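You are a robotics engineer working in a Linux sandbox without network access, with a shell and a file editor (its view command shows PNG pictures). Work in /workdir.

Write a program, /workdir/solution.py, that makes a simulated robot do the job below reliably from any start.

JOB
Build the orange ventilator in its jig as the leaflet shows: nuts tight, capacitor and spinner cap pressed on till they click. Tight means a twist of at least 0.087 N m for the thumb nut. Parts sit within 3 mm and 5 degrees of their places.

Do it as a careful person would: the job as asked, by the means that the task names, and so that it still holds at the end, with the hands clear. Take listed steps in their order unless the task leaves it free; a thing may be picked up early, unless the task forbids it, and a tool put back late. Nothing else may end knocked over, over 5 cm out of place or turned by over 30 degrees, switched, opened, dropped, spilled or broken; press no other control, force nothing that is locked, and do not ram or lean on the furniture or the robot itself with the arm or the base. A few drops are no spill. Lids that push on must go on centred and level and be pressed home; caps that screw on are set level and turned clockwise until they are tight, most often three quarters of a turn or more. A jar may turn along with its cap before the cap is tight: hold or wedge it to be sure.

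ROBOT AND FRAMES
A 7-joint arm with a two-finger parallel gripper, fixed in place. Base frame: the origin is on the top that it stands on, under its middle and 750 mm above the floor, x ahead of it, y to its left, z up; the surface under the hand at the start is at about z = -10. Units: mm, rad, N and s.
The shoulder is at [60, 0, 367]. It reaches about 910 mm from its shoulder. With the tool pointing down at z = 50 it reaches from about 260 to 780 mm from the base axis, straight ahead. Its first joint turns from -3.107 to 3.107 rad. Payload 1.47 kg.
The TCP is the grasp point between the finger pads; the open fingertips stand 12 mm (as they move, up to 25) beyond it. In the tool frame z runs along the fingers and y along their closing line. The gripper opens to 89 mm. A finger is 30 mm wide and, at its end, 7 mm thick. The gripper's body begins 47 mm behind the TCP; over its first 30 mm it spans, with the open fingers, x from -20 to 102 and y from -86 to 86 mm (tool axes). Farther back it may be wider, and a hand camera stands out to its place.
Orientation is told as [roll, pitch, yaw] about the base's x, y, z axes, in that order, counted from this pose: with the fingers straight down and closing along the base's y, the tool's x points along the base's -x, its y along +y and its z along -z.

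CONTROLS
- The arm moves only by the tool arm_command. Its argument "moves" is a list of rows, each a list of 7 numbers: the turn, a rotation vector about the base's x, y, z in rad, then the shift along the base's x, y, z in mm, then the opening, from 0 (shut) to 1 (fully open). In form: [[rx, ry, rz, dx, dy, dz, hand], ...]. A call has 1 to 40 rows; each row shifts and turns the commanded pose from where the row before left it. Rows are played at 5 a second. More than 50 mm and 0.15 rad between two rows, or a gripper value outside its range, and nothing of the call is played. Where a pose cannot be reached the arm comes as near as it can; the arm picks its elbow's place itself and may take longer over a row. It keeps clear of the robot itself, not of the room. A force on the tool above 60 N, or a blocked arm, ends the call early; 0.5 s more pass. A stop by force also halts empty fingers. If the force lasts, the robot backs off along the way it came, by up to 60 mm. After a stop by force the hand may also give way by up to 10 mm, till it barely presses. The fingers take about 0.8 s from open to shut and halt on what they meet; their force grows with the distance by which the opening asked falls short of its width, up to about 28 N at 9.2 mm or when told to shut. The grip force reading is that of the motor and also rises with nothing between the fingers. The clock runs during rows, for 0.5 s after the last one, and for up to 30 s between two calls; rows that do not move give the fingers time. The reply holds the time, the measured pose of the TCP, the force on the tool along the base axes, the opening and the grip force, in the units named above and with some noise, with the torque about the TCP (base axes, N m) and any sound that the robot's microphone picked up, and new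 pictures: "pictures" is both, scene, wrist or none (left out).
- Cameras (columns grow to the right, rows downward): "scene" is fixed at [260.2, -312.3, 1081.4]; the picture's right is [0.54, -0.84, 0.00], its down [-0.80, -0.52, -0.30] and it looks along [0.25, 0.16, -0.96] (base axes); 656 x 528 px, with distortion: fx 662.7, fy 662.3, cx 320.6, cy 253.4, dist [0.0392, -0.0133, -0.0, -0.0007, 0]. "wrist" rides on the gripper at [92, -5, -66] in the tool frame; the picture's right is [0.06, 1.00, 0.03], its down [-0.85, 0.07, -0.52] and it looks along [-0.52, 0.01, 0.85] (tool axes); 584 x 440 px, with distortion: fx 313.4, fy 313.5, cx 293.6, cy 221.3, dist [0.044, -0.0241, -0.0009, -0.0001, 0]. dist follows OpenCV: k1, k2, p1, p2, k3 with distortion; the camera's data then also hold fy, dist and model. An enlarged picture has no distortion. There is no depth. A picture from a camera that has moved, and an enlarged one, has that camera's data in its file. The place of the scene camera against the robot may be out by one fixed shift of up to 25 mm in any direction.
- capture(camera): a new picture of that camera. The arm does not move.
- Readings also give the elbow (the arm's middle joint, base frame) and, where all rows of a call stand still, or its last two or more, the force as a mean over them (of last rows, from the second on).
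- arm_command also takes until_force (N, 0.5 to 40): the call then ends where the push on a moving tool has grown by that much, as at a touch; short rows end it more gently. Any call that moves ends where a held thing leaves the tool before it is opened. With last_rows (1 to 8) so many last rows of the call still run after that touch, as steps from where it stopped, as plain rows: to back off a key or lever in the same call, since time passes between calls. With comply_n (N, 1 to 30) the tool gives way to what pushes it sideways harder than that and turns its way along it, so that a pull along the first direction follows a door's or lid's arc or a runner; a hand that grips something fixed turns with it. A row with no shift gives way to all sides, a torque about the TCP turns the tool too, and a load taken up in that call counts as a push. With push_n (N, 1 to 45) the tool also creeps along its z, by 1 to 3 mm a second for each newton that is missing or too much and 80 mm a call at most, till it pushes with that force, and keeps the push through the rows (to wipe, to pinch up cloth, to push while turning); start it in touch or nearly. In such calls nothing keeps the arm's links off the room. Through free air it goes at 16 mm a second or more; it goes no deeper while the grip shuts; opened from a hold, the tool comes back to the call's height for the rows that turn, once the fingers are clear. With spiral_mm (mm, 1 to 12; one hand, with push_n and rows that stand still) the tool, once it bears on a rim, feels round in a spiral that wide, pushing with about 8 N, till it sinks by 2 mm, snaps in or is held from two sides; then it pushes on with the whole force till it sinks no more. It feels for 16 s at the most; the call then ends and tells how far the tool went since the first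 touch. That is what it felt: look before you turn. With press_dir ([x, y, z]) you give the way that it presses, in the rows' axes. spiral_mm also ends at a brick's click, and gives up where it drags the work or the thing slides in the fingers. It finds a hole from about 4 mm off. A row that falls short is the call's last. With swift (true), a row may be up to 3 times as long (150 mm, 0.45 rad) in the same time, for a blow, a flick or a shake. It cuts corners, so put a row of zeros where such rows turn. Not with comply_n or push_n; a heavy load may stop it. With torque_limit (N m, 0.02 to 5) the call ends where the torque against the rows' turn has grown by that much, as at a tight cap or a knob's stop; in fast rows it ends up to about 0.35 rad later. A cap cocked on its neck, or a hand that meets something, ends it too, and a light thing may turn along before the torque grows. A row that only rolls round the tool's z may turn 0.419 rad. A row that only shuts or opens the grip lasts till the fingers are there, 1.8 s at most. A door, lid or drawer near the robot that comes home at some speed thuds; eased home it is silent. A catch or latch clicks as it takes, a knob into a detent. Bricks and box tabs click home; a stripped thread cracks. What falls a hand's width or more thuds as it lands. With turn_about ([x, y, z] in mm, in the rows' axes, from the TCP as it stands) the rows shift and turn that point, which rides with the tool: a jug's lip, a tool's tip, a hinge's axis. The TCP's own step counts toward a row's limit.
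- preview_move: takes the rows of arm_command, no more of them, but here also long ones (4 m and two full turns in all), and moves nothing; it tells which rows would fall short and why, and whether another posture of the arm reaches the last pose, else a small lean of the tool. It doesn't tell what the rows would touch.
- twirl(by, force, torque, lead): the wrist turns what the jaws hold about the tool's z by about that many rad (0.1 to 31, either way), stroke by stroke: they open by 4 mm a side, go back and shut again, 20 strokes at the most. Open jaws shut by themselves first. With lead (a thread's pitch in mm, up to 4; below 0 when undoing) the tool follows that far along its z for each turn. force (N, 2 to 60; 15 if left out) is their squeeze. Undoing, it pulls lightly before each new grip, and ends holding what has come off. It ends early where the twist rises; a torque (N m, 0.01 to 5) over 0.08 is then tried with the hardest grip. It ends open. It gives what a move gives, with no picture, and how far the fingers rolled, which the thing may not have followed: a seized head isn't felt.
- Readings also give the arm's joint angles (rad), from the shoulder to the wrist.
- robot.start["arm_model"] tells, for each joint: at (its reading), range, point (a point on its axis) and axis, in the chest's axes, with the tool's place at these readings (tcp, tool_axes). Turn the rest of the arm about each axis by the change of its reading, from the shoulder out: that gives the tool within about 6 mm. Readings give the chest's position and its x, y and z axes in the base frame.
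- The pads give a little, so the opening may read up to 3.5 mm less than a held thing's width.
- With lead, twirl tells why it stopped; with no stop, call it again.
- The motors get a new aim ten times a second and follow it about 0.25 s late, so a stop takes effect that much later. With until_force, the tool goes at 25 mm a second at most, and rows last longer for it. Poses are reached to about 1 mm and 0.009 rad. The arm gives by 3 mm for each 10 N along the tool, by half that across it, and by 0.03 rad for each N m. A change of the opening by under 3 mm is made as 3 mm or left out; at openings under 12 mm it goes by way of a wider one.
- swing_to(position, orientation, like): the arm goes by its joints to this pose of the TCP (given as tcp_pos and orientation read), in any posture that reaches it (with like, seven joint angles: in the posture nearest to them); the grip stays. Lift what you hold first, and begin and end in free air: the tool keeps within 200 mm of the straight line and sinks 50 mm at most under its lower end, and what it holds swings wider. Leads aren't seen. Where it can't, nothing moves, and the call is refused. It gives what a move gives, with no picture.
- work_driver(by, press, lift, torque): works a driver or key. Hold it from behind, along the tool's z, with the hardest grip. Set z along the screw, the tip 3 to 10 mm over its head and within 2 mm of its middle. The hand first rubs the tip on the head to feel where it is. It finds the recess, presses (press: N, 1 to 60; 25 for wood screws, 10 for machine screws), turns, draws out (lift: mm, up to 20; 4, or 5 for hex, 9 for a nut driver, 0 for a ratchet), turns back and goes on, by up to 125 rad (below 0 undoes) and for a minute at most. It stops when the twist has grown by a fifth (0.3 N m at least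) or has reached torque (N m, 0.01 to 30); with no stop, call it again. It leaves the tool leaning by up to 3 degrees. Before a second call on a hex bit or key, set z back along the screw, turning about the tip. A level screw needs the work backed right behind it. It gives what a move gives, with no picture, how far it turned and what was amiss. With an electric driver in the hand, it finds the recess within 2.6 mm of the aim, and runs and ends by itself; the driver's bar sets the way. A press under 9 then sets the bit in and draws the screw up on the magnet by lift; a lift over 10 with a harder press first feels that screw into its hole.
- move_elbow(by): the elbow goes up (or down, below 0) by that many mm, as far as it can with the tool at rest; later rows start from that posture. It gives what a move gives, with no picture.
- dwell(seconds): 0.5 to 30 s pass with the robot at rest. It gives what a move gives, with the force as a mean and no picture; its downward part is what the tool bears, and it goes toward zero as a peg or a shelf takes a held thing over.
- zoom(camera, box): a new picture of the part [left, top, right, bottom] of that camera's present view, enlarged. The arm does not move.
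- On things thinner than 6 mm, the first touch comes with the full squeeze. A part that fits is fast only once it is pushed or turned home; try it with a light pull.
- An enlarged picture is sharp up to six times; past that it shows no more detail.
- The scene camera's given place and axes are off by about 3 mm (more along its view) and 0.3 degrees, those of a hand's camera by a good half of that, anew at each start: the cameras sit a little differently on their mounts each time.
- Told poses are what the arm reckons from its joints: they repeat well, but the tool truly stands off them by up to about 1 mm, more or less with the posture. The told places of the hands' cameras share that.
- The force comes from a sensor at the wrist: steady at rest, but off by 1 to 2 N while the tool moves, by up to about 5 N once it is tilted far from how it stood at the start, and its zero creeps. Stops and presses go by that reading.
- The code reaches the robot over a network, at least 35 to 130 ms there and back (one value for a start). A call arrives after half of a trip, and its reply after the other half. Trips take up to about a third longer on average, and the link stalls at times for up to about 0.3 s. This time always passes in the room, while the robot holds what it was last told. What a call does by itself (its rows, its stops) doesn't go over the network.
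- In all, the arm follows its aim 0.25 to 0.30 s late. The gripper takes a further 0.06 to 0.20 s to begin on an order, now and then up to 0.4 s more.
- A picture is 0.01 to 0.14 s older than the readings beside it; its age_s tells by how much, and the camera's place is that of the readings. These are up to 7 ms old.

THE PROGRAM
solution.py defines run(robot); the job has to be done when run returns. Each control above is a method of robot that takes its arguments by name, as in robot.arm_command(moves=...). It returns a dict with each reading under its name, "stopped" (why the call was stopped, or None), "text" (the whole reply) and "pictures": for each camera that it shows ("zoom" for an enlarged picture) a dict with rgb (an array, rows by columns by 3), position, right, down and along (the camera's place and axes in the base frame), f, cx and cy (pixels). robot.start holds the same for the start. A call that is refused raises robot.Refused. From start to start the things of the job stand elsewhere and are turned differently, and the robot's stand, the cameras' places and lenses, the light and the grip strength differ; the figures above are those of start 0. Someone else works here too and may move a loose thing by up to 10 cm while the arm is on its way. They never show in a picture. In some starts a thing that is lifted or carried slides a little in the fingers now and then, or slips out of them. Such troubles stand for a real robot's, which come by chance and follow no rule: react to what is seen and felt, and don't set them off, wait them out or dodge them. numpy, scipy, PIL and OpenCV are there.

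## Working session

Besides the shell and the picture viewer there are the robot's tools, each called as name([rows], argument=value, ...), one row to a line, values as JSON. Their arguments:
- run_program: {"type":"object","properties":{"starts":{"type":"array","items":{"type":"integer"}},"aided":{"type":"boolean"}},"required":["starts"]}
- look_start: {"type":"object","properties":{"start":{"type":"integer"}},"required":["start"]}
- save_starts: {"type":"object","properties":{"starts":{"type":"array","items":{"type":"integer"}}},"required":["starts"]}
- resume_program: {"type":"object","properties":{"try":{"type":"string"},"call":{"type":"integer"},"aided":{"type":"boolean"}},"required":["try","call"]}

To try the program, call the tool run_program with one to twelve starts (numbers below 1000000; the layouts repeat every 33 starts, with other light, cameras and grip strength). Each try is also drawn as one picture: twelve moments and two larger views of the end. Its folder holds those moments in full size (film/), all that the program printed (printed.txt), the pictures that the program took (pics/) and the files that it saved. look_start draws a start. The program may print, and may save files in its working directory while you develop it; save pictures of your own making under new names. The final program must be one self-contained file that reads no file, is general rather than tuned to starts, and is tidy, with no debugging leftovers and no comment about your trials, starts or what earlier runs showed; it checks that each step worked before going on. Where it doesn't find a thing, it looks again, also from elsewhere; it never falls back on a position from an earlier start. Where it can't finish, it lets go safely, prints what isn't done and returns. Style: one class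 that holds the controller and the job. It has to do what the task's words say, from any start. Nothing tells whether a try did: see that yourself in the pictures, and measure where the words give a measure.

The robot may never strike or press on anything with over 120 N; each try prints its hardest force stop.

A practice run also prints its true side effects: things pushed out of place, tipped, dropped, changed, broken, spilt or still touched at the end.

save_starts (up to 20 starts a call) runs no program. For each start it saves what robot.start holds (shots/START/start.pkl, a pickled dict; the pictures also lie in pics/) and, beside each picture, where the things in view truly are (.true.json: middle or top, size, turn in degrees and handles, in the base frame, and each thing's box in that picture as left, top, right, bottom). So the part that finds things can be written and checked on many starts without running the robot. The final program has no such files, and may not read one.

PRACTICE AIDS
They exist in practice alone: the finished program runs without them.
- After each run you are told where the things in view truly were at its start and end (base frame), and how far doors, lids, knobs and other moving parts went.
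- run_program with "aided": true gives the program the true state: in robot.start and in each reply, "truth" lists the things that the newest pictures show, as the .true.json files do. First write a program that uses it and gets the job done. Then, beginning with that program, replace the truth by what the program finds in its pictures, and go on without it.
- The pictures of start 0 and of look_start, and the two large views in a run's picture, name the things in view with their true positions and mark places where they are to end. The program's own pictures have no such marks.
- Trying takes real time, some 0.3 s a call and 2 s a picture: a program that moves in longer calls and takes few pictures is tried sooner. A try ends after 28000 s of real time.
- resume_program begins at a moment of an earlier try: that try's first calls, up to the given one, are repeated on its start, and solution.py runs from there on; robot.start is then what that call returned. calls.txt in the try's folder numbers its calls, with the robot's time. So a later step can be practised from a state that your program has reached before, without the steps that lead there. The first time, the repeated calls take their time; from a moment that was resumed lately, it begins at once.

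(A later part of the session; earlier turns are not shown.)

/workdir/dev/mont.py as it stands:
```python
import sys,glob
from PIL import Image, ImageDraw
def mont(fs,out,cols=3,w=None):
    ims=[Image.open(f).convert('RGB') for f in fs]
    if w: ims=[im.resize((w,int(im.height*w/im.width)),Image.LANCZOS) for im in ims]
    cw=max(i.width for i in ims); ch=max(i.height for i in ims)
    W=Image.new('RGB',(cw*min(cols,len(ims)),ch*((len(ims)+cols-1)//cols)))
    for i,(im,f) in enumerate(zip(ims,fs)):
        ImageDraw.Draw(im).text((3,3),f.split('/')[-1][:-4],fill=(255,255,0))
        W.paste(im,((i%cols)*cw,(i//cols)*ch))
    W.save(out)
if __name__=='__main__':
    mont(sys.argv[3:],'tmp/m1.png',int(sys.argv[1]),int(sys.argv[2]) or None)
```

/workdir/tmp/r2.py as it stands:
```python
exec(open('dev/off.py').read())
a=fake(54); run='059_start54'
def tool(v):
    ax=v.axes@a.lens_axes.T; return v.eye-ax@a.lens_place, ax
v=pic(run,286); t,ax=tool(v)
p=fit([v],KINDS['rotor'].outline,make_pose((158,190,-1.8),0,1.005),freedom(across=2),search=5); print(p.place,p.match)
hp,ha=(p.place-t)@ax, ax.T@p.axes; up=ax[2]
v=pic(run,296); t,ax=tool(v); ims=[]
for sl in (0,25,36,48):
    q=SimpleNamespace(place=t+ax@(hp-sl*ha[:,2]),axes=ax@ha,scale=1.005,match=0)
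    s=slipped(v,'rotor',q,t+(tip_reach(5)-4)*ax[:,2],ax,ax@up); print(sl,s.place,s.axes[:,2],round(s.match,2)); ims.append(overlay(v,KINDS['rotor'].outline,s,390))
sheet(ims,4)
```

```bash
cd /workdir && cat src/f_scan.py && cat dev/off.py && cat dev/harness.py dev/t1.py dev/t3.py && cat dev/sum.sh dev/lg.sh dev/ed.py
```

```text
    # ------------------------------------------------------------ the table

    def cell_of(self, places):
        """Rows and columns of the map at these places."""
        steps = (self.cells[[1, 0], [0, 1]] - self.cells[0, 0]) / MAP_STEP ** 2
        cells = np.clip(np.round((places - self.cells[0, 0]) @ steps.T).astype(int), 0, len(self.cells) - 1)
        return cells[..., 0], cells[..., 1]

    def shade(self, view, points, margin):
        """The cells of the map that these points cover, as seen in the view."""
        mask = np.zeros(self.bare.shape, np.float32)
        mask[self.cell_of(view.eye + (points - view.eye) * (view.eye[2] - self.cells[0, 0, 2]) / (view.eye[2] - points[:, 2:]))] = 1
        return disc_mean(mask, margin / MAP_STEP) > 1e-3

    def scan(self, target, height=400.0, turned=0.0, sought=None, afresh=False):
        """Looks down on the table about this place, and brings the map and the list of things up to date.

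        With `afresh` the small things there are all made out anew: a part that falls can push others aside.
        """
        self.opening = FULL_GAP
        self.look_down(target, height, bearing(-self.jig.axes[:, 0]) + turned)
        view = self.picture()
        hidden = finger_mask(view, self.tcp, self.axes, self.gap)
        pixels = project(view, self.cells)
        seen = in_frame(view, pixels, 3) & (sample(np.uint8(hidden), pixels) == 0)
        if self.table_tone is None:
            local = (self.cells - self.jig.place) @ self.jig.axes
            about = seen & (local[..., 0] > -100) & (np.abs(np.linalg.norm(local, axis=-1) - 170) < 70)
            self.table_tone = np.median(sample(tones(view), pixels)[about], 0)
        bare = seen & (sample(np.float32(bare_table(view, self.table_tone, hidden)), pixels) > 0.5)
        if afresh:
            self.forget(seen & (np.linalg.norm((self.cells - view.eye)[..., :2], axis=-1) < 0.6 * height), sought)
        self.doubt(view, bare)
        known = ~seen | self.shade(view, np.vstack(self.built + [thing.points for thing in self.things]), 5)
        for size, cell in lumps(~bare) + (bulges(~bare) if afresh else []):
            place = self.cells[cell]
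            if not known[cell] and size < 56 and apart(place, view.eye) < 0.85 * height and apart(place, SHOULDER) < 880:
                thing = self.identify(point(place, self.table), size, sought)
                self.things.append(thing)
                known |= self.shade(view, thing.points, 5)
        parts = self.shade(view, np.vstack(self.built + [thing.points for thing in self.things if thing.name]), 9)
        self.seen |= seen
        self.bare |= bare | (seen & parts)
        self.clutter = self.clutter_points()
        if self.bounds is not None:
            self.find_bounds()

    def doubt(self, view, bare):
        """Where bare table shows in place of a thing, forgets it, or ranks it last if it is a part."""
        for thing in self.things:
            body = ndimage.binary_erosion(self.shade(view, thing.points, 4), iterations=3)
            thing.missed = body.any() and bare[body].mean() > 0.5
        self.things = [thing for thing in self.things if thing.name or not thing.missed]

    def forget(self, cells, but):
        """Forgets the small things well within these cells of the map, save the parts of one kind."""
        inside, small = ndimage.binary_erosion(cells, iterations=8), {None, *TUMBLES} - {but}
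        self.things = [thing for thing in self.things if not (thing.name in small and inside[self.cell_of(thing.points.mean(0))])]

    def dismiss(self, thing):
        """Forgets what was taken for a part; it takes a better match to find one in that place again."""
        self.things = [other for other in self.things if other is not thing]
        self.not_there.append((thing.name, footing(thing.name, thing.pose)))

    def sightings(self, view, name, places, tumbled, search):
        """The parts of this kind that the view shows resting near these places."""
        if tumbled and name == "capacitor":
            yield from self.sightings(view, UPENDED, places, tumbled, search)
        for place in places:
            pose = recognise(view, name, place, self.scale, tumbled, search)
            pose.match -= off_colour(name, view, pose, self.table_tone)
            pose.match -= 0.09 * sum(apart(footing(name, pose), empty) < 12 for other, empty in self.not_there if other == name)
            if pose.match > KINDS[name].enough - tumbled * self.lenience:
                yield make_thing(name, *read_label(view, pose)) if name == "capacitor" else make_thing(name, pose)

    def identify(self, middle, size, sought):
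        """The part that makes a patch of this half width on the table; a thing without a name if it is none."""
        view = self.close_up(middle, 110 if size > 18 else 80)
        found = [thing for name, (least, most, search) in PATCHES.items() if self.loose[name] and least < size < most
                 for thing in self.sightings(view, name, [middle], name == sought, search + 4 * (size < 4.5))]
        if not found:
            return SimpleNamespace(name=None, points=middle + column(size, 0, min(45, 3 * size)))
        thing = max(found, key=lambda thing: thing.pose.match)
        twins = [other for other in self.things if other.name in (None, thing.name)
                 and apart(other.points.mean(0), thing.points.mean(0)) < KINDS[thing.name].radius]
        self.things = [other for other in self.things if not any(other is twin for twin in twins)]
        return max([thing] + [twin for twin in twins if twin.name], key=lambda thing: thing.pose.match)

    def clutter_points(self):
        """Points on what covers the table besides the parts; a large thing behind the jig rises like the leaflet."""
        covered, (rows, columns) = ~self.bare, np.indices(self.bare.shape)
        large = cv2.morphologyEx(np.uint8(covered), cv2.MORPH_OPEN, np.ones((65, 65), np.uint8)) > 0
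        front = np.minimum.accumulate(np.where(covered, len(covered) - 1, columns)[:, ::-1], axis=1)[:, ::-1]
        depth = (front - columns) * MAP_STEP
        rising = large & (front < len(covered) / 2) & self.seen[rows, front - 8] & (depth < 280)
        heights = np.where(rising, np.minimum(2 * depth, 280), 45 * (self.seen & ndimage.binary_opening(covered)))
        heights, cells = ndimage.maximum_filter(heights, 2)[::3, ::3], self.cells[::3, ::3] - 6 * UP
        lowest = ndimage.minimum_filter(heights, 3)
        walls = [cells[(lowest < z - 12) & (z < heights)] + z * UP for z in range(13, 280, 9)]
        return np.vstack(walls + [cells[heights > 0] + heights[heights > 0, None] * UP, STAND])

    def obstacles(self, but=None):
        """Points on all that the hand has to keep clear of."""
        return np.vstack([self.clutter] + self.built + [thing.points for thing in self.things if thing is not but])

    def named(self, name):
        return [thing for thing in self.things if thing.name in (name, f"upended {name}")]

    def find_bounds(self):
        top = ((self.cells[self.bare] - self.jig.place) @ self.jig.axes)[:, :2]
        self.bounds = top.min(0), top.max(0) + [np.inf, 0]

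    def survey(self):
        """Maps the table round the jig and finds the parts on it; where all of a kind are there, the rest are none."""
        self.cells = self.jig.place + level_grid(6 * UP, MAP_HALF, MAP_STEP) @ self.jig.axes.T
        self.bare, self.seen = np.zeros((2, *self.cells.shape[:2]), bool)
        self.built = [placed(self.jig, JIG_POINTS)]
        for aside in (0, 300, -300):
            self.scan(placed(self.jig, (40, aside, 0)), 480)
        self.find_bounds()
        for name in TUMBLES:
            found = sorted(self.named(name), key=lambda thing: -thing.pose.match)
            if len(found) >= self.loose[name] and found[self.loose[name] - 1].pose.match > 0.75:
                for thing in found[self.loose[name]:]:
                    thing.name = None
                self.not_there += [(name, thing.points.mean(0)) for thing in self.named(None)]
        if not self.named("rotor"):
            self.search("rotor")

    def ground(self, place):
        """The height of what a part would lie on at this place."""
        built = np.vstack(self.built)
        return built[np.linalg.norm(built[:, :2] - place[:2], axis=1) < 4, 2].max(initial=self.table)

    def scan_jig(self, name):
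        """Looks from all round whether a part has fallen close by the jig, onto it, or onto what is built in it."""
        views = []
        for side in SIDES[3::6]:
            self.look_down(placed(self.jig, 70 * heading(side)), 380, bearing(-self.jig.axes[:, 0]))
            views.append(self.close_up(self.jig.place + 40 * UP, 100))
        rings = [29 * heading(SIDES[::3]), np.clip(80 * heading(SIDES), -60, 60), np.clip(100 * heading(SIDES), -76, 76)]
        ledges = [point(place, self.ground(place)) for place in placed(self.jig, np.vstack(rings))]
        seats = [*placed(self.jig, stud_places()), self.jig.place]
        found = [thing for view in views for thing in self.sightings(view, name, ledges, True, 12)
                 if min(apart(thing.pose.place, seat) for seat in seats) > 7
                 and abs(self.ground(footing(name, thing.pose)) - thing.points[:, 2].min()) < 3]
        for thing in found:
            matches = [fit([view], KINDS[name].outline, thing.pose, freedom(across=0.5), (3, 2)).match for view in views]
            thing.pose.match = np.mean(sorted(matches)[1:])
        self.things += sorted((thing for thing in found if thing.pose.match > 0.45), key=lambda thing: thing.pose.match)[-1:]

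    def search(self, name):
        """Looks for a part from more and more places, first where it was last met; the last round takes a poorer match."""
        places = [(150, 0), (0, 200), (0, -200), (220, 250), (220, -250), (-90, 0), (-60, 400), (-60, -400), (380, 0)]
        scan = partial(self.scan, sought=name, afresh=True)
        looks = [partial(scan, placed(self.jig, point(xy, 0)), turned=turned) for turned in (1.2, -1.2) for xy in places]
        if name in self.last_met:
            near = apart(self.last_met[name], self.jig.place) < 130
            looks[:0] = ([partial(scan, self.last_met[name], turned=turned) for turned in (0.0, 2.0)]
                         + [partial(self.scan_jig, name)] * near)
        for count, look in enumerate(looks):
            self.lenience = 0.07 * (count >= len(looks) - len(places))
            try:
                look()
            except Trouble:
                self.untangle()
            self.lenience = 0.0
            if self.named(name):
                return
        raise Trouble(f"no {name} was found", final=True)

    def free_spots(self, radius):
        """Places well within reach with the most room round them, the best first."""
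        covered = ~self.bare
        covered[self.cell_of(self.obstacles())] = True
        room = ndimage.distance_transform_edt(~covered) * MAP_STEP
        reach = np.linalg.norm(self.cells[..., :2] - SHOULDER, axis=-1)
        merit = (np.minimum(room, radius + 110) - np.maximum(np.abs(reach - MID_REACH) - 90, 0)
                 - 0.04 * np.linalg.norm(self.cells - self.tcp, axis=-1))
        local = ((self.cells - self.jig.place) @ self.jig.axes)[..., :2]
        by_wall = (np.minimum(local - self.bounds[0], self.bounds[1] - local) < 105).any(-1)
        merit[by_wall | (room < radius + 20) | (np.abs(reach - 470) > 190)] = -np.inf
        spots = []
        while len(spots) < 9 and merit.max() > -np.inf:
            spots.append(point(self.cells[np.unravel_index(merit.argmax(), merit.shape)], self.table))
            merit[np.linalg.norm(self.cells - spots[-1], axis=-1) < 90] = -np.inf
        return spots

    def feel_table(self):
        """Touches the table with the fingertips, which puts its height and the camera's mount right."""
        poses = [(spot + tip_reach(20) * UP, tool_axes(side)) for spot in self.free_spots(20)[:2] for side in SIDES[::3]]
        index = self.roomiest(poses, 20, 20)[0]
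        if index is None:
            raise Trouble("there is no room to touch the table", final=True)
        place, axes = poses[index]
        self.opening = 20.0
        self.travel(place + 14 * UP, axes)
        if not self.move(place - 8 * UP, step=1.5, until_force=2.5):
            raise Trouble("the table was not felt")
        error = self.tcp[2] - tip_reach(self.gap) - self.table
        self.mount_fix[:3] -= error * self.lens_axes[2]
        self.table += error
        for pose in [self.jig] + [thing.pose for thing in self.things if thing.name]:
            pose.place[2] += error
        for points in self.built + [thing.points for thing in self.things]:
            points[:, 2] += error
import sys,pickle,glob,os,types,numpy as np
src=''.join(open(f).read() for f in sorted(glob.glob('/workdir/src/*.py')))
exec(src)
np.set_printoptions(precision=2, suppress=True, linewidth=160)
def fake(s):
    st=pickle.load(open(f'/workdir/shots/{s}/start.pkl','rb'))
    return Assembler(types.SimpleNamespace(start=st))
import json
from PIL import Image
from scipy.optimize import least_squares
def pic(run,n,fix=None):
    f=[g for g in glob.glob(f'/workdir/runs/{run}/pics/*.json') if int(os.path.basename(g).split('_')[0])==n and 'true' not in g][0]
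    d=json.load(open(f)); d['rgb']=np.array(Image.open(f[:-5]+'.png').convert('RGB'))
    v=make_view(d); return v if fix is None else remount(v,fix)
def overlay(v,ol,p,w=None):
    im=v.rgb.copy()
    for u,t in drawn(v,ol,p)[1]: cv2.circle(im,(int(u*16),int(t*16)),16,(255,0,255),-1,cv2.LINE_AA,4)
    return im if w is None else cv2.resize(im,(w,im.shape[0]*w//im.shape[1]),interpolation=cv2.INTER_AREA)
def sheet(ims,cols,out='tmp/m1.png'):
    h=max(i.shape[0] for i in ims); w=max(i.shape[1] for i in ims)
    W=np.zeros((h*((len(ims)+cols-1)//cols),w*min(cols,len(ims)),3),np.uint8)
    for k,i in enumerate(ims): W[k//cols*h:k//cols*h+i.shape[0],k%cols*w:k%cols*w+i.shape[1]]=i
    Image.fromarray(W).save('/workdir/'+out)
def dims(views,make,d0,poses,sig=1.5,reaches=(14,10,7,5,3,2,2),yaw=False):
    d0=np.array(d0,float); n=len(d0); x=np.zeros(n+3*len(views))
    def st(x,i): return make(*(d0+x[:n])),shifted(poses[i],np.r_[x[n+3*i:n+3*i+2],0,0,0,x[n+3*i+2]*.02*yaw,0])
    for reach in reaches:
        M=[]
        for i,v in enumerate(views):
            ol,p=st(x,i); eye=(v.eye-p.place)@p.axes/p.scale
            e=ol(eye); px=project(v,placed(p,e[:,:3])); al=project(v,placed(p,e[:,:3]+.05*e[:,3:]))-px; nr=unit(al[:,::-1]*[1,-1]+1e-12)
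            off,ok=edge_offsets(v,px,nr,reach); ok&=in_frame(v,px,2); M.append((eye,px+off[:,None]*nr,nr,ok))
        def res(x):
            R=[x/sig*.3]
            for i,(v,(eye,seen,nr,ok)) in enumerate(zip(views,M)):
                ol,p=st(x,i); e=ol(eye)
                R.append(((project(v,placed(p,e[:,:3]))-seen)*nr).sum(1)[ok] if len(e)==len(seen) else np.full(ok.sum(),50.))
            return np.concatenate(R)
        x=least_squares(res,x,loss='cauchy',f_scale=max(.6,reach/5),diff_step=None,x_scale=1).x
    print('dims',d0+x[:n],'shifts',x[n:].round(1),'inliers',(np.abs(res(x))<1.2).mean().round(2))
    return [overlay(v,*st(x,i),380) for i,v in enumerate(views)]
def joint(items,d0,pose,sig,mount=(2,2,2,.003,.003,.003),reaches=(12,9,7,5,3,2,2),zsig=0):
    d0=np.array(d0,float); n=len(d0); sg=np.r_[sig,2,2,zsig,.02,mount]; x=np.zeros(len(sg))
    def st(x):
        y=x*sg; return d0+y[:n],shifted(pose,np.r_[y[n:n+3],0,0,y[n+3],0]),y[n+4:]
    for reach in reaches:
        M=[]; d,p,fx=st(x)
        for v,make in items:
            tones(v); w=remount(v,fx); eye=(w.eye-p.place)@p.axes/p.scale
            e=make(d)(eye); px=project(w,placed(p,e[:,:3])); al=project(w,placed(p,e[:,:3]+.05*e[:,3:]))-px; nr=unit(al[:,::-1]*[1,-1]+1e-12)
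            k=max(1,v.focal[0]/np.linalg.norm(v.eye-p.place-60*UP)/5)
            off,ok=edge_offsets(w,px,nr,reach*k); ok&=in_frame(w,px,2); M.append((eye,px+off[:,None]*nr,nr,ok,k))
        def res(x):
            d,p,fx=st(x)
            return np.concatenate([x]+[((project(remount(v,fx),placed(p,make(d)(eye)[:,:3]))-seen)*nr).sum(1)[ok]/k for (v,make),(eye,seen,nr,ok,k) in zip(items,M)])
        x=least_squares(res,x,loss='cauchy',f_scale=max(.6,reach/5)).x
    d,p,fx=st(x); print('dims',d,'place',p.place,'fix',fx[:3],fx[3:]*1e3,'inl',(np.abs(res(x))<1.2).mean().round(2))
    return [overlay(remount(v,fx),make(d),p,380) for v,make in items]
NAMES = {'bronze bush': 'bush', 'wound stator': 'stator', 'motor rotor': 'rotor', 'nylon spacer': 'spacer', 'front shell': 'front shell', 'black grommet': 'grommet', 'fan impeller': 'impeller', 'thumb nut': 'nut', 'run capacitor': 'capacitor', 'spinner cap': 'cap'}
def truth(s):
    return [dict(t,name=NAMES[t['name']]) for t in json.load(open(f'/workdir/shots/{s}/pics/000_scene.true.json'))['things']]
def load(s,run='021'):
    return pickle.load(open(f'/workdir/runs/{run}_start{s}/data.pkl','rb'))
def patch(v,place,half,n=64):
    c=project(v,place); k=half*v.focal[0]/((place-v.eye)@v.axes[:,2])
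    M=np.float32([[n/2/k,0,n/2-c[0]*n/2/k],[0,n/2/k,n/2-c[1]*n/2/k]])
    return cv2.warpAffine(cv2.GaussianBlur(v.rgb,(0,0),max(.3,k/n*.8)),M,(n,n))
def state(run,tag):
    import gzip
    n,chest,d=pickle.load(gzip.open(f'/workdir/runs/{run}/state_{tag}.pkl','rb'))
    a=Assembler.__new__(Assembler); vars(a).update(d); a.robot=types.SimpleNamespace(start={'chest position':chest})
    a.cells=a.jig.place+level_grid(6*UP,MAP_HALF,MAP_STEP)@a.jig.axes.T; a.cells[...,2]=a.cell0
    return a
def mapimg(a,marks=(),k=0.7):
    g=level_grid([300,0,0],750,1/k)[::-1]; c=a.cell_of(g)
    inside=(np.abs((g-a.cells[len(a.cells)//2,len(a.cells)//2])@a.jig.axes)[...,:2]<MAP_HALF).all(-1)
    im=np.where(a.bare[c],200,np.where(a.seen[c],90,30))*inside; im=np.dstack([im]*3).astype(np.uint8)
    px=lambda p:(int((p[0]+450)*k),int((750-p[1])*k))
    for p in sorted(a.obstacles().tolist(),key=lambda p:p[2]):
        h=np.clip((p[2]-a.table)/280,0,1); cv2.circle(im,px(p),0,(int(255*h),int(160*(1-h)),int(255*(1-h))),-1)
    for p in marks: cv2.circle(im,px(p),5,(255,255,0),2)
    cv2.circle(im,px(SHOULDER),4,(0,255,0),-1)
    return im
def views_of(run,c,after=0,before=9999,count=6,half=40,n=260,kind=''):
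    out=[]
    for f in glob.glob(f'/workdir/runs/{run}/pics/*{kind}.json'):
        k=int(os.path.basename(f).split('_')[0])
        if 'true' in f or not after<=k<=before: continue
        v=pic(run,k)
        if in_frame(v,project(v,np.array(c,float)),8): out.append((k,v))
    out.sort(key=lambda x:x[0]); ims=[]
    for k,v in out[:count]:
        im=patch(v,np.array(c,float),half,n); cv2.putText(im,str(k),(3,14),0,.5,(255,255,0),1); ims.append(im)
    return ims
def tool_of(a,run,k):
    v=pic(run,k); ax=v.axes@a.lens_axes.T; return v.eye-ax@a.lens_place, ax


# ================= dev harness
import pickle, traceback, os, re, sys
np.set_printoptions(precision=2, suppress=True, linewidth=200)
LOG = open('log.txt', 'w')
def log(*a):
    print(*a, file=LOG, flush=True)
CUR = []
TRUTH = {}
NAMES = {'bronze bush': 'bush', 'wound stator': 'stator', 'motor rotor': 'rotor', 'nylon spacer': 'spacer', 'front shell': 'front shell', 'black grommet': 'grommet', 'fan impeller': 'impeller', 'thumb nut': 'nut', 'run capacitor': 'capacitor', 'spinner cap': 'cap'}
_note = Assembler.note
def note(self, reply):
    CUR[:] = [self]; return _note(self, reply)
Assembler.note = note
def err(r):
    if not CUR: return ''
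    a = CUR[0]; ax = Rotation.from_euler('xyz', r['orientation']).as_matrix() @ TOOL_DOWN
    return f" e{(r['tcp_pos'] - a.aim).round(1).tolist()} r{(turn_vector(ax @ a.aim_axes.T) * 1e3).round().astype(int).tolist()}".replace(', ', ',')
class Counting:
    def __init__(s, robot, n=0, chest=None):
        s._r, s.n, s.start, s.Refused = robot, n, robot.start, robot.Refused
    def __getattr__(s, name):
        f = getattr(s._r, name)
        def call(**k):
            s.n += 1
            try:
                r = f(**k)
            except s._r.Refused as e:
                log(f'#{s.n} {name} REFUSED', str(e)[:200]); raise
            if name in ('zoom', 'capture'): TRUTH['last'] = r.get('truth')
            elif name == 'preview_move': log(f'#{s.n} preview', r['text'][-130:])
            else:
                extra = [l for l in r['text'].split('\n') if not re.match(r'(time|tcp_pos|orientation|wrist_force|ft_torque|finger_gap|grip_force|joint angles|elbow|chest|joints allow|mean force|truth)', l)]
                o = {a: b for a, b in k.items() if a not in ('moves', 'position', 'orientation', 'like', 'press_dir')}
                log(f"#{s.n} t{r['time']:.0f} {name[:5]}{len(k.get('moves', []))} {o or ''} p{r['tcp_pos']}{err(r)} F{r['wrist_force']} gap{r['finger_gap']} gf{r['grip_force']} q3={r['joint angles'][2]:.1f}", ' | '.join(extra)[:400])
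            return r
        return call
_fit = fit
FITS = [0]
def snap(rgb, w=420):
    FITS[0] += 1
    cv2.imwrite(f'f{FITS[0]:03d}.jpg', cv2.resize(rgb, (w, rgb.shape[0] * w // rgb.shape[1]), interpolation=cv2.INTER_AREA)[..., ::-1]); return FITS[0]
_refit, _slipped = refit, slipped
def refit(view, outline, pose, *a, **k):
    return shown(_refit(view, outline, pose, *a, **k), [view], outline, pose)
def slipped(view, name, pose, *a, **k):
    return shown(_slipped(view, name, pose, *a, **k), [view], KINDS[name].outline, pose)
def fit(views, outline, pose, *a, **k):
    return shown(_fit(views, outline, pose, *a, **k), views, outline, pose)
def shown(r, views, outline, pose):
    who = sys._getframe(2).f_code.co_name
    if who in ('recognise', 'scan_jig', '<listcomp>', 'refit', 'slipped'): return r
    im = views[0].rgb.copy()
    for u, v in drawn(views[0], outline, r)[1]:
        cv2.circle(im, (int(u * 16), int(v * 16)), 20, (255, 0, 255), -1, cv2.LINE_AA, 4)
    n = snap(im); t = ''
    name = [k for k, v in KINDS.items() if v.outline is outline]
    try:
        c = placed(r, KINDS[name[0]].height / 2 * UP); L = TRUTH['last']; L = L['things'] if isinstance(L, dict) else L
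        x = min([x for x in L if NAMES.get(x['name']) == name[0]], key=lambda x: np.linalg.norm(x['centre'] - c))
        t = f"true-est {(x['centre'] - c).round(1)} tilt {x['tilt']} foot {x['foot_top_z'][0]}"
    except Exception: pass
    log(f'  f{n} {who} {name[0] if name else ""} m{r.match:.2f} at {r.place} moved {r.place - pose.place} turn {np.degrees(turn_vector(r.axes @ pose.axes.T)).round(1)} s{r.scale:.3f} {t}')
    return r
def traced(name, after=None, before=None):
    f = getattr(Assembler, name)
    def g(self, *a, **k):
        if before: log(before(self, *a, **k))
        r = f(self, *a, **k)
        if after: log(after(self, r, *a, **k))
        return r
    setattr(Assembler, name, g)
def things_text(a):
    return ' '.join(f"{t.name}({t.points.mean(0)[0]:.0f},{t.points.mean(0)[1]:.0f}{',p%.0f' % np.degrees(pitch_of(t.pose.axes)) if t.name and abs(pitch_of(t.pose.axes)) > .3 else ''})" for t in a.things)
traced('identify', lambda a, r, m, size, t: f"  id size {size:.0f} at {m[:2]} -> {r.name} {r.pose.match if r.name else 0:.2f}")
traced('survey', lambda a, r: '  things ' + things_text(a))
traced('take', lambda a, w, t: f"  took {t.name} off {np.degrees(wrap(w.offset)):.0f} lean {w.lean:.2f} tips {w.tips:.1f} pitch {w.pitch} gap {a.gap} held {a.held.place}")
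traced('put', lambda a, r, s: f"  put {s.name} foot {a.foot_height():.1f} (home {s.home}) aside {(a.held_pose().place - a.seated(s, 0).place)[:2]}")
traced('feel_table', lambda a, r: f"  table {a.table:.2f} scale {a.scale:.3f} fix {a.mount_fix}")
traced('do', before=lambda a, s: f"== STEP {[k for k, x in enumerate(STEPS) if x is s][0]} {s.name}")
_T = Trouble.__init__
def _Ti(self, text, final=False):
    log('  !! TROUBLE', text); _T(self, text, final)
Trouble.__init__ = _Ti
def lean_views(x):
    if isinstance(x, SimpleNamespace) and hasattr(x, 'tones'): x.tones = None; x.edges = {}
    elif isinstance(x, dict): [lean_views(v) for v in x.values()]
    elif isinstance(x, (list, tuple)): [lean_views(v) for v in x]
    return x
def save_state(a, tag):
    d = {k: v for k, v in vars(a).items() if k not in ('robot', 'reply', 'cells') and not callable(v)}
    d['clutter'] = np.float32(d['clutter']); d['cell0'] = None if a.cells is None else a.cells[0, 0, 2]
    import gzip; pickle.dump((a.robot.n, a.robot.start['chest position'], lean_views(d)), gzip.open(f'state_{tag}.pkl', 'wb'))
    log(f'== state {tag} at call {a.robot.n}')
def load_state(robot, path):
    import gzip; n, chest, d = pickle.load(gzip.open(path, 'rb'))
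    a = Assembler.__new__(Assembler); vars(a).update(d)
    a.robot = Counting(robot, n); a.reply = robot.start; CUR[:] = [a]
    a.cells = a.jig.place + level_grid(6 * UP, MAP_HALF, MAP_STEP) @ a.jig.axes.T; a.cells[..., 2] = a.cell0
    return a
def guarded(f):
    def run(robot):
        try:
            f(robot)
        except Exception:
            log(traceback.format_exc()); print(traceback.format_exc()[-500:])
    return run
def peek(a, z=60, side=2, half=75):
    a.opening = 89; a.look_at(a.jig.place + z * UP, 230, bearing(a.jig.place[:2] - SHOULDER) + side); v = a.close_up(a.jig.place + z * UP, half)
    log('  peek f%d' % snap(v.rgb, 600)); return v
def prepare(robot):
    a = Assembler(Counting(robot)); a.attempt(a.find_jig); a.attempt(a.survey); a.attempt(a.feel_table); save_state(a, 0); return a
def seen_seated(a, step):
    part = KINDS[step.name]
    if step.name in ('impeller', 'front shell'): return
    pose = a.seated(step, step.home - step.travel, 0)
    fit([a.view_of(part.outline, pose, 8)], part.outline, pose, freedom(across=0.5, up=3))
def steps(a, which):
    for k in which:
        a.attempt(a.do, STEPS[k]); seen_seated(a, STEPS[k]); save_state(a, k + 1)
traced('scan_jig', lambda a, r, n: '  scan_jig ' + str([(((t.pose.place - a.jig.place) @ a.jig.axes).round(), round(t.pose.match, 2), round(pitch_of(t.pose.axes))) for t in a.named(n)]))
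traced('do', lambda a, r, s: save_state(a, [k for k, x in enumerate(STEPS) if x is s][0] + 1) or '')
traced('feel_table', lambda a, r: save_state(a, 0) or '')
def ending(a):
    peek(a, 80, 2.2, 85); peek(a, 80, -1.2, 85); a.withdraw()
@guarded
def run(robot):
    a = Assembler(Counting(robot)); a.build(); ending(a)
@guarded
def run(robot):
    a = prepare(robot); rng = np.random.default_rng(int(abs(a.jig.place[0] * 100)))
    for name in ['cap', 'nut', 'cap', 'grommet', 'cap', 'grommet', 'spacer', 'capacitor']:
        log('== STEP', name, name)
        try:
            a.attempt(a.fetch, name)
            spot = min(a.free_spots(14), key=lambda s: apart(s, a.jig.place)); h = rng.uniform(45, 100)
            a.travel(spot + h * UP, tool_axes(bearing(spot[:2] - SHOULDER) + np.pi + rng.uniform(-.5, .5), rng.uniform(0.3, 0.7)))
            a.held = None; a.last_met[name] = spot; a.grip(60.0); a.play(a.still(5))
            n0 = a.robot.n; seen = []
            take = a.take
            def spy(thing):
                p = round(np.degrees(pitch_of(thing.pose.axes)))
                try: return take(thing)
                finally: seen.append(f"{p}>{np.degrees(pitch_of(thing.pose.axes)):.0f}")
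            a.take = spy
            others = a.named(name)
            for t in others: t.name = 'stator'
            try: a.attempt(a.fetch, name, tries=4)
            finally:
                del a.take
                for t in others: t.name = name
            n = snap(a.close_up(a.held_pose().place, 25).rgb)
            print(name, f'h{h:.0f}', ' '.join(seen), 'calls', n0, a.robot.n - n0, f'f{n}')
            a.set_down(0.0)
        except Trouble as t:
            print(name, 'FAILED', t, a.robot.n); a.attempt(a.recover)
#!/bin/bash
# one-paragraph summary of runs
for r in "$@"; do python3 - $r <<'P'
import sys,re
L=open(f'/workdir/runs/{sys.argv[1]}/log.txt').read().split('\n'); out=[]; n=0; t=0; hard=0; call=0
for l in L:
    m=re.match(r'#(\d+) t(\d+)',l)
    if m: call,t=m.groups()
    if m and 'until_force' in l and ': 8.0' not in l: n+=1
    m=re.search(r'hardest at (\d+)',l)
    if m and int(m[1])>hard: hard=int(m[1]); out.append(f'<HARD {hard} #{call}>')
    if 'heard' in l and 'thud' in l: out.append(f'<thud #{call}>')
    if l.startswith('== STEP'): out.append('|'+l.split()[2])
    if l.startswith('  took'):
        n=0; w=l.split(); 
        if w[w.index('pitch')+1]!='None': out.append('mv')
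    if l.startswith('  put'): out.append(f"p{n}:{re.search(r'foot (\S+)',l)[1]}" if n>1 else '')
    if 'TROUBLE' in l: out.append(f'<{l[13:]} #{call}>')
    if 'Traceback' in l or 'REFUSED' in l: out.append('<<'+l[:80])
print(sys.argv[1],f't{t}',' '.join(x for x in out if x))
P
done
#!/bin/bash
# compact log: lg.sh RUN WIDTH FROM TO
sed -e 's/stops so far: [0-9]*, the hardest at [0-9]* N[ |]*//' runs/$1/log.txt | grep -vE "^#[0-9]+ t[0-9]+ (arm_c[0-9]+|swing0) +(\{'until_force': 4.0\} )?p.* F\[-?[01]\.[0-9], -?[01]\.[0-9], -?[0-9]\.[0-9]\] gap[0-9.]+ gf[0-9.-]+ q3=[-0-9.]+ *$" | sed -n "/${3:-.}/,/${4:-NEVER}/p" | sed -e 's/the force on the tool changed by as much as was asked.*lies[^|]*/F/' -e "s/{'until_force': /{uf/" -e 's/  */ /g' -e 's/ turn \[ *-\?0\. -\?0\. -\?0\. *\]//' -e 's/ at \[[^]]*\]//' -e 's/, /,/g' -e 's/ r\[[^]]*\]//' -e 's/ gf[-0-9.]*//' -e 's/ s[01]\.[0-9]*//' -e 's/true-est/T/' -e 's/ tilt 0//' -e 's/ foot -\?[0-9.]*$//' -e 's/ moved//' -e 's/stopped in row/st/' -e 's/arm_c/c/' -e 's/ q3=-\?0\.[0-3]//' -e 's/^ //' | cut -c1-${2:-200}
def sub(p, old, new):
    p='/workdir/src/'+p; s=open(p).read(); assert s.count(old)==1,(p,s.count(old),old[:60]); open(p,'w').write(s.replace(old,new))
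def between(p, a, b, new):
    p='/workdir/src/'+p; s=open(p).read(); i=s.index(a); j=s.index(b,i+1) if b else len(s); open(p,'w').write(s[:i]+new+s[j:])
```

```bash
cd /workdir && ls runs 2>/dev/null | tail -12; ls; grep -n "def " src/c_fit.py src/b_geom.py
```

```text
058_start76
058_start88
059_start26
059_start27
059_start28
059_start29
059_start30
059_start31
059_start32
059_start54
059_start56
059_start58
__pycache__
dev
pics
runs
shots
solution.py
src
start0
tmp
src/c_fit.py:7:def circle(radius, z, count=48, centre=(0.0, 0.0)):
src/c_fit.py:12:def near_arc(eye, radius, z, count=48, sign=1):
src/c_fit.py:17:def rim(eye, radius, z, count, facing):
src/c_fit.py:22:def line(start, end, count):
src/c_fit.py:28:def flanks(eye, radius, low, high, count, centre=(0.0, 0.0)):
src/c_fit.py:36:def dome(eye, radius, top, count, centre=(0.0, 0.0)):
src/c_fit.py:46:def stud_places():
src/c_fit.py:51:def thread_edges(eye, stud):
src/c_fit.py:55:def studs_outline(eye):
src/c_fit.py:59:def seat_outline(eye):
src/c_fit.py:63:def jig_outline(eye):
src/c_fit.py:67:def pocket_outline(eye):
src/c_fit.py:78:def ring_outline(radius, height, bore, collar=0.0):
src/c_fit.py:79:    def outline(eye):
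src/c_fit.py:89:def collar_outline(eye):
src/c_fit.py:93:def box_outline(length, width, height):
src/c_fit.py:96:    def outline(eye):
src/c_fit.py:110:def cap_outline(eye):
src/c_fit.py:124:def stator_outline(eye):
src/c_fit.py:128:def shaft_outline(eye):
src/c_fit.py:133:def rotor_outline(eye):
src/c_fit.py:139:def shell_outline(eye):
src/c_fit.py:148:def hub_outline(eye):
src/c_fit.py:152:def blade_points(radii, shares):
src/c_fit.py:161:def impeller_outline(eye):
src/c_fit.py:169:def column(radius, low, high, centre=(0.0, 0.0)):
src/c_fit.py:176:def block(low, high, step):
src/c_fit.py:183:def kind(outline, points, count, width, tips, middle=None):
src/c_fit.py:194:def ring(radius, height, bore, count, tips, collar=0.0):
src/c_fit.py:229:def make_pose(place, yaw=0.0, scale=1.0):
src/c_fit.py:233:def shifted(pose, step):
src/c_fit.py:239:def swung(pose, pivot, vector):
src/c_fit.py:243:def placed(pose, local):
src/c_fit.py:247:def drawn(view, outline, pose):
src/c_fit.py:257:def contrast(difference):
src/c_fit.py:262:def edge_offsets(view, pixels, normals, reach):
src/c_fit.py:273:def fit(views, outline, pose, freedom, reaches=(10, 7, 5, 3, 2), search=0.0, mount=None):
src/c_fit.py:283:    def state(x):
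src/c_fit.py:287:    def errors(x, marks):
src/c_fit.py:323:def refit(view, outline, pose, others, *limits, **options):
src/c_fit.py:330:def freedom(across=0.0, up=0.0, tilt=0.0, yaw=0.0, scale=0.0):
src/c_fit.py:335:def edge_map(view, sector):
src/c_fit.py:345:def sweep(view, outline, pose, radius):
src/c_fit.py:365:def resting(name, middle, scale, yaw=0.0, pitch=0.0):
src/c_fit.py:374:def footing(name, pose):
src/c_fit.py:379:def overturned(name, pose, axis=1):
src/c_fit.py:384:def pitch_of(axes):
src/b_geom.py:5:def turn(vector):
src/b_geom.py:9:def turn_vector(matrix):
src/b_geom.py:13:def angle_between(axes, other):
src/b_geom.py:17:def wrap(angle, period=2 * np.pi):
src/b_geom.py:21:def heading(angle):
src/b_geom.py:26:def bearing(vector):
src/b_geom.py:30:def unit(vector):
src/b_geom.py:34:def point(xy, z):
src/b_geom.py:38:def apart(a, b):
src/b_geom.py:42:def tool_axes(side, lean=0.0):
src/b_geom.py:47:def side_of(axes):
src/b_geom.py:51:def tip_reach(gap):
src/b_geom.py:58:def make_view(picture):
src/b_geom.py:66:def remount(view, fix):
src/b_geom.py:73:def distort(xy, dist):
src/b_geom.py:82:def project(view, points):
src/b_geom.py:88:def on_level(view, pixels, z):
src/b_geom.py:97:def in_frame(view, pixels, margin=0.0):
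src/b_geom.py:102:def sample(image, pixels):
src/b_geom.py:108:def tones(view):
src/b_geom.py:117:def level_grid(centre, half, step):
src/b_geom.py:124:def disc_mean(image, radius):
```

```bash
cd /workdir && sed -n 120,140p src/c_fit.py && sed -n 183,385p src/c_fit.py && python3 tmp/r2.py
```

```text
    edges = [contour[edge[:, 2] > 0], flanks(eye, CAP_RADIUS, 1, CAP_WAIST, 6), rim(eye, CAP_RADIUS, 0.0, 60, -1)]
    return np.vstack(edges + [circle(3.0, 0.7, 30)] * int(eye[2] < 0))


def stator_outline(eye):
    return np.vstack([circle(42.6, 27.6, 120), near_arc(eye, 21.6, 27.6, 48, -1), flanks(eye, 42.6, 10, 26, 5)])


def shaft_outline(eye):
    return np.vstack([flanks(eye, 4.78, 72, 87, 10), flanks(eye, 2.85, 92, 116, 16), near_arc(eye, 4.78, 88.4, 20),
                      rim(eye, 1.7, 118.7, 16, 1)])


def rotor_outline(eye):
    edges = [rim(eye, 18.1, 34.4, 60, 1), rim(eye, 20.9, 31.2, 60, 1), flanks(eye, 20.9, 14, 30, 8),
             near_arc(eye, 20.9, 12.9, 40), flanks(eye, 4.75, 38, 66, 12), shaft_outline(eye)]
    return np.vstack(edges + [flanks(eye, 4.7, 1, 9, 4)] * int(eye[2] < 60))


def shell_outline(eye):
    edges = [circle(14.4, 46.4, 48), circle(5.2, 46.4, 24)]
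def kind(outline, points, count, width, tips, middle=None):
    """A kind of part: its shape, how many there are, the width at which it is held and the fingertips' height on it.

    `enough` is the match by which it is recognised; a small outline matches more easily by chance.
    """
    points = np.vstack(points)
    height, radius = points[:, 2].max(), np.hypot(*points[:, :2].T).max()
    return SimpleNamespace(outline=outline, points=points, count=count, width=width, tips=tips, height=height,
                           radius=radius, middle=middle or height / 2, enough=0.54 if radius > 20 else 0.64)


def ring(radius, height, bore, count, tips, collar=0.0):
    points = [column(radius, collar, height)] + [circle(COLLAR_RADIUS, 0.0, 24)[:, :3]] * bool(collar)
    return kind(ring_outline(radius, height, bore, collar), points, count, 2 * radius, tips, (collar + height) / 2)


KINDS = {
    "capacitor": kind(box_outline(16.4, 33.8, 24.4), [block((-8.2, -16.9, 0), (8.2, 16.9, 24.4), 4)], 1, 33.8, 10.0),
    UPENDED: kind(box_outline(16.4, 24.4, 33.8), [block((-8.2, -12.2, 0), (8.2, 12.2, 33.8), 4)], 0, 24.4, 14.0),
    "bush": ring(10.22, 13.0, 5.87, 2, 6.0),
    "stator": kind(stator_outline, [column(42.6, 0, 27.6), column(35.6, 28, 36)], 1, 71.2, 28.6),
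    "rotor": kind(rotor_outline, [column(4.75, 0, 88.4), column(20.9, 12.9, 31.2), column(18.1, 32, 34.4),
                                  column(2.85, 90, 118.7)], 1, 9.5, 58.0, middle=22.0),
    "spacer": ring(8.5, 11.3, 6.0, 1, 2.5),
    "front shell": kind(shell_outline, [column(45, 0, 32.3), column(14.4, 33, 46.4)]
                        + [column(8, 28, 32.3, 54 * heading(k * np.pi / 2)) for k in range(4)], 1, 28.8, 33.8, middle=30.0),
    "grommet": ring(7.03, 9.3, 3.6, 4, 1.5),
    "nut": ring(8.35, 12.15, 2.68, 4, 3.5, collar=COLLAR_HEIGHT),
    "impeller": kind(impeller_outline, [column(20.85, 0, 20.7), blade_points(np.linspace(22, 88, 16), np.linspace(0, 1, 20))
                                        .reshape(-1, 3)], 1, 41.7, 10.5, middle=15.0),
    "cap": kind(cap_outline, [column(CAP_RADIUS, 0, CAP_WAIST)]
                + [circle(CAP_RADIUS * c, CAP_WAIST + CAP_DOME * s, 20)[:, :3] for c, s, _ in heading(SIDES[1:7])],
                1, 28.0, 2.5, middle=9.0),
}

JIG_POINTS = np.vstack([block((-66.5, -66.5, 0), (66.5, 66.5, 10.3), 4), block((48, -21, 27), (70, 21, POCKET_TOP), 5),
                        column(42, 26, 26.1)]
                       + [circle(radius, z, 72)[:, :3] for radius, z in ((55, 17), (55, 24), (46.5, 33), (46.5, 42.5))]
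                       + [column(radius, 12, top, stud) for stud in stud_places()
                          for radius, top in ((13, 38), (2.4, STUD_TOP))])
STAND = block((-130, -130, 0), (137, 213, 100), 9)
TRUNK = np.vstack([column(85, 100, 260, SHOULDER), column(60, 260, 440, SHOULDER)])


# ---------------------------------------------------------------- fitting outlines to pictures

def make_pose(place, yaw=0.0, scale=1.0):
    return SimpleNamespace(place=np.array(place, float), axes=turn(UP * yaw), scale=scale, match=0.0)


def shifted(pose, step):
    """The pose after a shift step[:3], a turn step[3:6] and a growth step[6]."""
    return SimpleNamespace(place=pose.place + step[:3], axes=turn(step[3:6]) @ pose.axes,
                           scale=pose.scale + step[6], match=pose.match)


def swung(pose, pivot, vector):
    return shifted(pose, np.r_[(turn(vector) - np.eye(3)) @ (pose.place - pivot), vector, 0])


def placed(pose, local):
    return pose.place + pose.scale * np.asarray(local, float) @ pose.axes.T


def drawn(view, outline, pose):
    """The outline's points that this view shows: in the part's frame, as pixels, and their normals."""
    edges = outline((view.eye - pose.place) @ pose.axes / pose.scale)
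    pixels = project(view, placed(pose, edges[:, :3]))
    along = project(view, placed(pose, edges[:, :3] + 0.05 * edges[:, 3:])) - pixels
    normals = unit(along[:, ::-1] * [1, -1] + 1e-12)
    keep = in_frame(view, pixels, 2)
    return edges[keep, :3], pixels[keep], normals[keep]


def contrast(difference):
    """The strength of an edge; a change of hue counts for more than one of lightness."""
    return np.sqrt(np.square(difference) @ np.float32([1, 4, 4]))


def edge_offsets(view, pixels, normals, reach):
    """How far along each normal the likeliest edge lies, and whether there is one."""
    steps = np.arange(-reach - 1.5, reach + 1.51, 0.25)
    values = sample(tones(view), pixels[:, None] + steps[None, :, None] * normals[:, None])
    strength, steps = contrast(values[:, 10:] - values[:, :-10]), steps[5:-5]
    peak = (strength[:, 1:-1] >= strength[:, :-2]) & (strength[:, 1:-1] > strength[:, 2:])
    strength, steps = strength[:, 1:-1] * peak, steps[1:-1]
    best = (np.sqrt(strength) * np.exp(-0.5 * (steps / reach) ** 2)).argmax(1)
    return steps[best], strength[np.arange(len(best)), best] > 0.07


def fit(views, outline, pose, freedom, reaches=(10, 7, 5, 3, 2), search=0.0, mount=None):
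    """Draws the pose onto the edges in the views.

    `freedom` holds the expected errors of the pose, a row of seven numbers (see `shifted`) for each.
    With `search`, each view is first swept that far. With `mount`, the expected errors of the
    camera's mount, a fix for these is found too.
    """
    freedom = np.atleast_2d(np.array(freedom, float))
    count = len(freedom)

    def state(x):
        fix = None if mount is None else x[count:] * mount
        return shifted(pose, x[:count] @ freedom), views if fix is None else [remount(v, fix) for v in views], fix

    def errors(x, marks):
        now, cameras, _ = state(x)
        return np.concatenate([((project(camera, placed(now, local)) - seen) * normals).sum(1)
                               for camera, (local, seen, normals) in zip(cameras, marks)])

    for view in views:
        tones(view)
    x = np.zeros(count + (0 if mount is None else 6))
    match = 0.0
    for reach in reaches:
        now, cameras, _ = state(x)
        marks, total = [], 0
        for camera in cameras:
            start = sweep(camera, outline, now, search) if search and reach == reaches[0] else now
            local, pixels, normals = drawn(camera, outline, start)
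            total += len(local)
            if len(local):
                offsets, found = edge_offsets(camera, pixels, normals, reach)
                local, pixels, normals = local[found], (pixels + offsets[:, None] * normals)[found], normals[found]
            marks.append((local, pixels, normals))
        error = errors(x, marks)
        if len(error) < 8:
            match = 0.0
            break
        slopes = np.array([errors(x + 1e-3 * e, marks) - error for e in np.eye(len(x))]).T / 1e-3
        step = np.zeros(len(x))
        for slack in (16, 4, 2, 1, 1, 1, 1, 1):
            weight = 0.3 / (1 + ((error + slopes @ step) / (slack * max(0.5, reach / 5))) ** 2)
            step = -np.linalg.solve(slopes.T * weight @ slopes + np.eye(len(x)), slopes.T * weight @ error + x)
        x = x + step
        match = float((np.abs(errors(x, marks)) < 1.2).sum() / total)
    found, _, fix = state(x)
    found.match, found.fix = match, fix
    return found


def refit(view, outline, pose, others, *limits, **options):
    """The fit that starts from this pose, unless one that starts from one of the others is clearly better."""
    near = fit([view], outline, pose, *limits, **options)
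    fits = [fit([view], outline, other, *limits, **options) for other in others]
    return max([near] + fits, key=lambda found: found.match - 0.1 * min(angle_between(found.axes, near.axes), 0.4))


def freedom(across=0.0, up=0.0, tilt=0.0, yaw=0.0, scale=0.0):
    spread = np.array([across, across, up, tilt, tilt, yaw, scale])
    return np.diag(spread)[spread > 0]


def edge_map(view, sector):
    """How clearly each pixel lies on an edge whose normal points into this eighth of a half turn."""
    if sector not in view.edges:
        by_y, by_x = np.gradient(cv2.GaussianBlur(tones(view), (0, 0), 1.5), axis=(0, 1))
        for k, (c, s, _) in enumerate(heading(np.arange(8) * np.pi / 8).astype(np.float32)):
            clear = np.maximum(contrast(c * by_x + s * by_y) - contrast(c * by_y - s * by_x), 0)
            view.edges[k] = clear / (clear + 0.02)
    return view.edges[sector]


def sweep(view, outline, pose, radius):
    """Slides the pose level, by up to `radius`, to where most of its outline lies on edges."""
    local, pixels, normals = drawn(view, outline, pose)
    if len(pixels) < 8:
        return SimpleNamespace(**{**vars(pose), "match": 0.0})
    middle = placed(pose, local.mean(0))
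    span = int(min(radius * view.focal[0] / ((middle - view.eye) @ view.axes[:, 2]), 260)) + 2
    sectors = np.round(np.arctan2(normals[:, 1], normals[:, 0]) / np.pi * 8).astype(int) % 8
    score = np.zeros((2 * span + 1, 2 * span + 1), np.float32)
    for sector in set(sectors):
        edge = np.pad(edge_map(view, sector), span)
        for u, v in np.round(pixels[sectors == sector]).astype(int):
            score += edge[v:v + 2 * span + 1, u:u + 2 * span + 1]
    v, u = np.unravel_index(score.argmax(), score.shape)
    shift = on_level(view, project(view, middle) + [u - span, v - span], middle[2]) - middle
    found = shifted(pose, np.r_[shift, 0, 0, 0, 0])
    found.match = float(score.max() / len(pixels))
    return found


def resting(name, middle, scale, yaw=0.0, pitch=0.0):
    """The pose of a part that rests on the table with its middle over this point, tipped about its own y."""
    part = KINDS[name]
    pose = make_pose(middle, yaw, scale)
    pose.axes = pose.axes @ turn([0.0, pitch, 0.0])
    pose.place = pose.place - scale * point(part.middle * pose.axes[:, 2], (part.points @ pose.axes[2]).min())
    return pose


def footing(name, pose):
    """The point under the middle of a resting part."""
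    return point(placed(pose, KINDS[name].middle * UP), placed(pose, KINDS[name].points)[:, 2].min())


def overturned(name, pose, axis=1):
    """The pose after half a turn about one of the part's own axes."""
    return swung(pose, placed(pose, KINDS[name].height / 2 * UP), np.pi * pose.axes[:, axis])


def pitch_of(axes):
    return float(np.arctan2(-axes[2, 0], axes[2, 2]))
[161.97 194.93  -1.8 ] 0.4810126582278481
0 [471.32 -49.54  62.27] [-0.  0.  1.] 0.49
25 [446.45 -48.63  60.14] [ 0.2  -0.01  0.98] 0.54
36 [444.19 -48.36  49.2 ] [ 0.2  -0.01  0.98] 0.55
48 [361.38 -46.04  96.59] [ 0.78 -0.02  0.62] 0.75
```

View /workdir/tmp/m1.png

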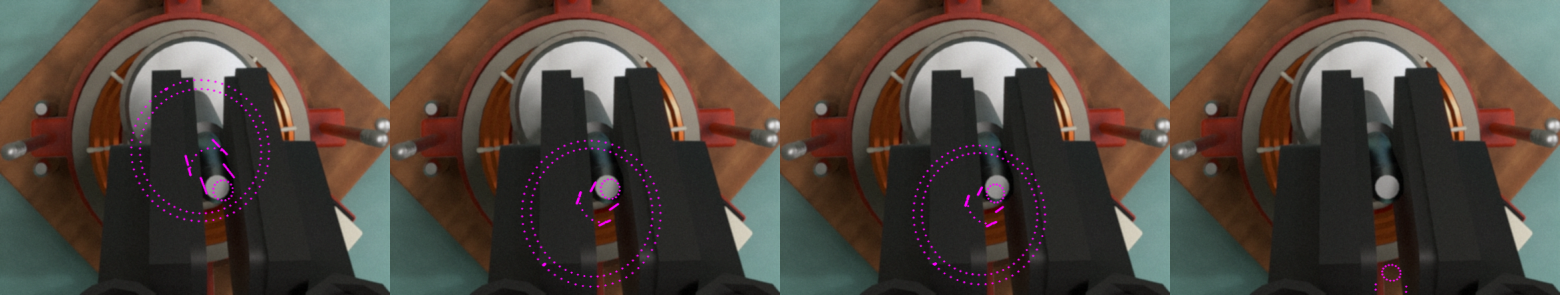

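```bash
cd /workdir && ls runs/059_start54/pics | grep png | sort -n | awk -F_ '$1>=275 && $1<=330' | tr '\n' ' '; grep -n "" runs/059_start54/calls.txt | sed -n 275,300p | cut -c1-170; python3 dev/mont.py 4 390 $(ls runs/059_start54/pics/*.png | awk -F'pics/' '{split($2,a,"_"); if (a[1]>=278 && a[1]<=320) print $0}')
```

```text
282_zoom.png 286_zoom.png 296_zoom.png 300_zoom.png 304_zoom.png 305_zoom.png 310_zoom.png 329_zoom.png 275:275 445.4 s arm_command
276:276 447.0 s arm_command
277:277 447.8 s arm_command
278:278 449.4 s arm_command
279:279 450.4 s arm_command
280:280 451.8 s arm_command
281:281 452.6 s arm_command
282:282 454.3 s arm_command
283:283 455.1 s arm_command
284:284 456.6 s arm_command
285:285 458.2 s arm_command
286:286 459.7 s arm_command
287:287 460.7 s arm_command
288:288 460.8 s zoom
289:289 462.1 s arm_command
290:290 464.9 s arm_command
291:291 465.7 s arm_command
292:292 467.7 s arm_command
293:293 468.5 s arm_command
294:294 470.1 s arm_command
295:295 470.9 s arm_command
296:296 472.6 s arm_command
297:297 473.4 s arm_command
298:298 474.9 s arm_command
299:299 475.7 s arm_command
300:300 477.4 s arm_command
```

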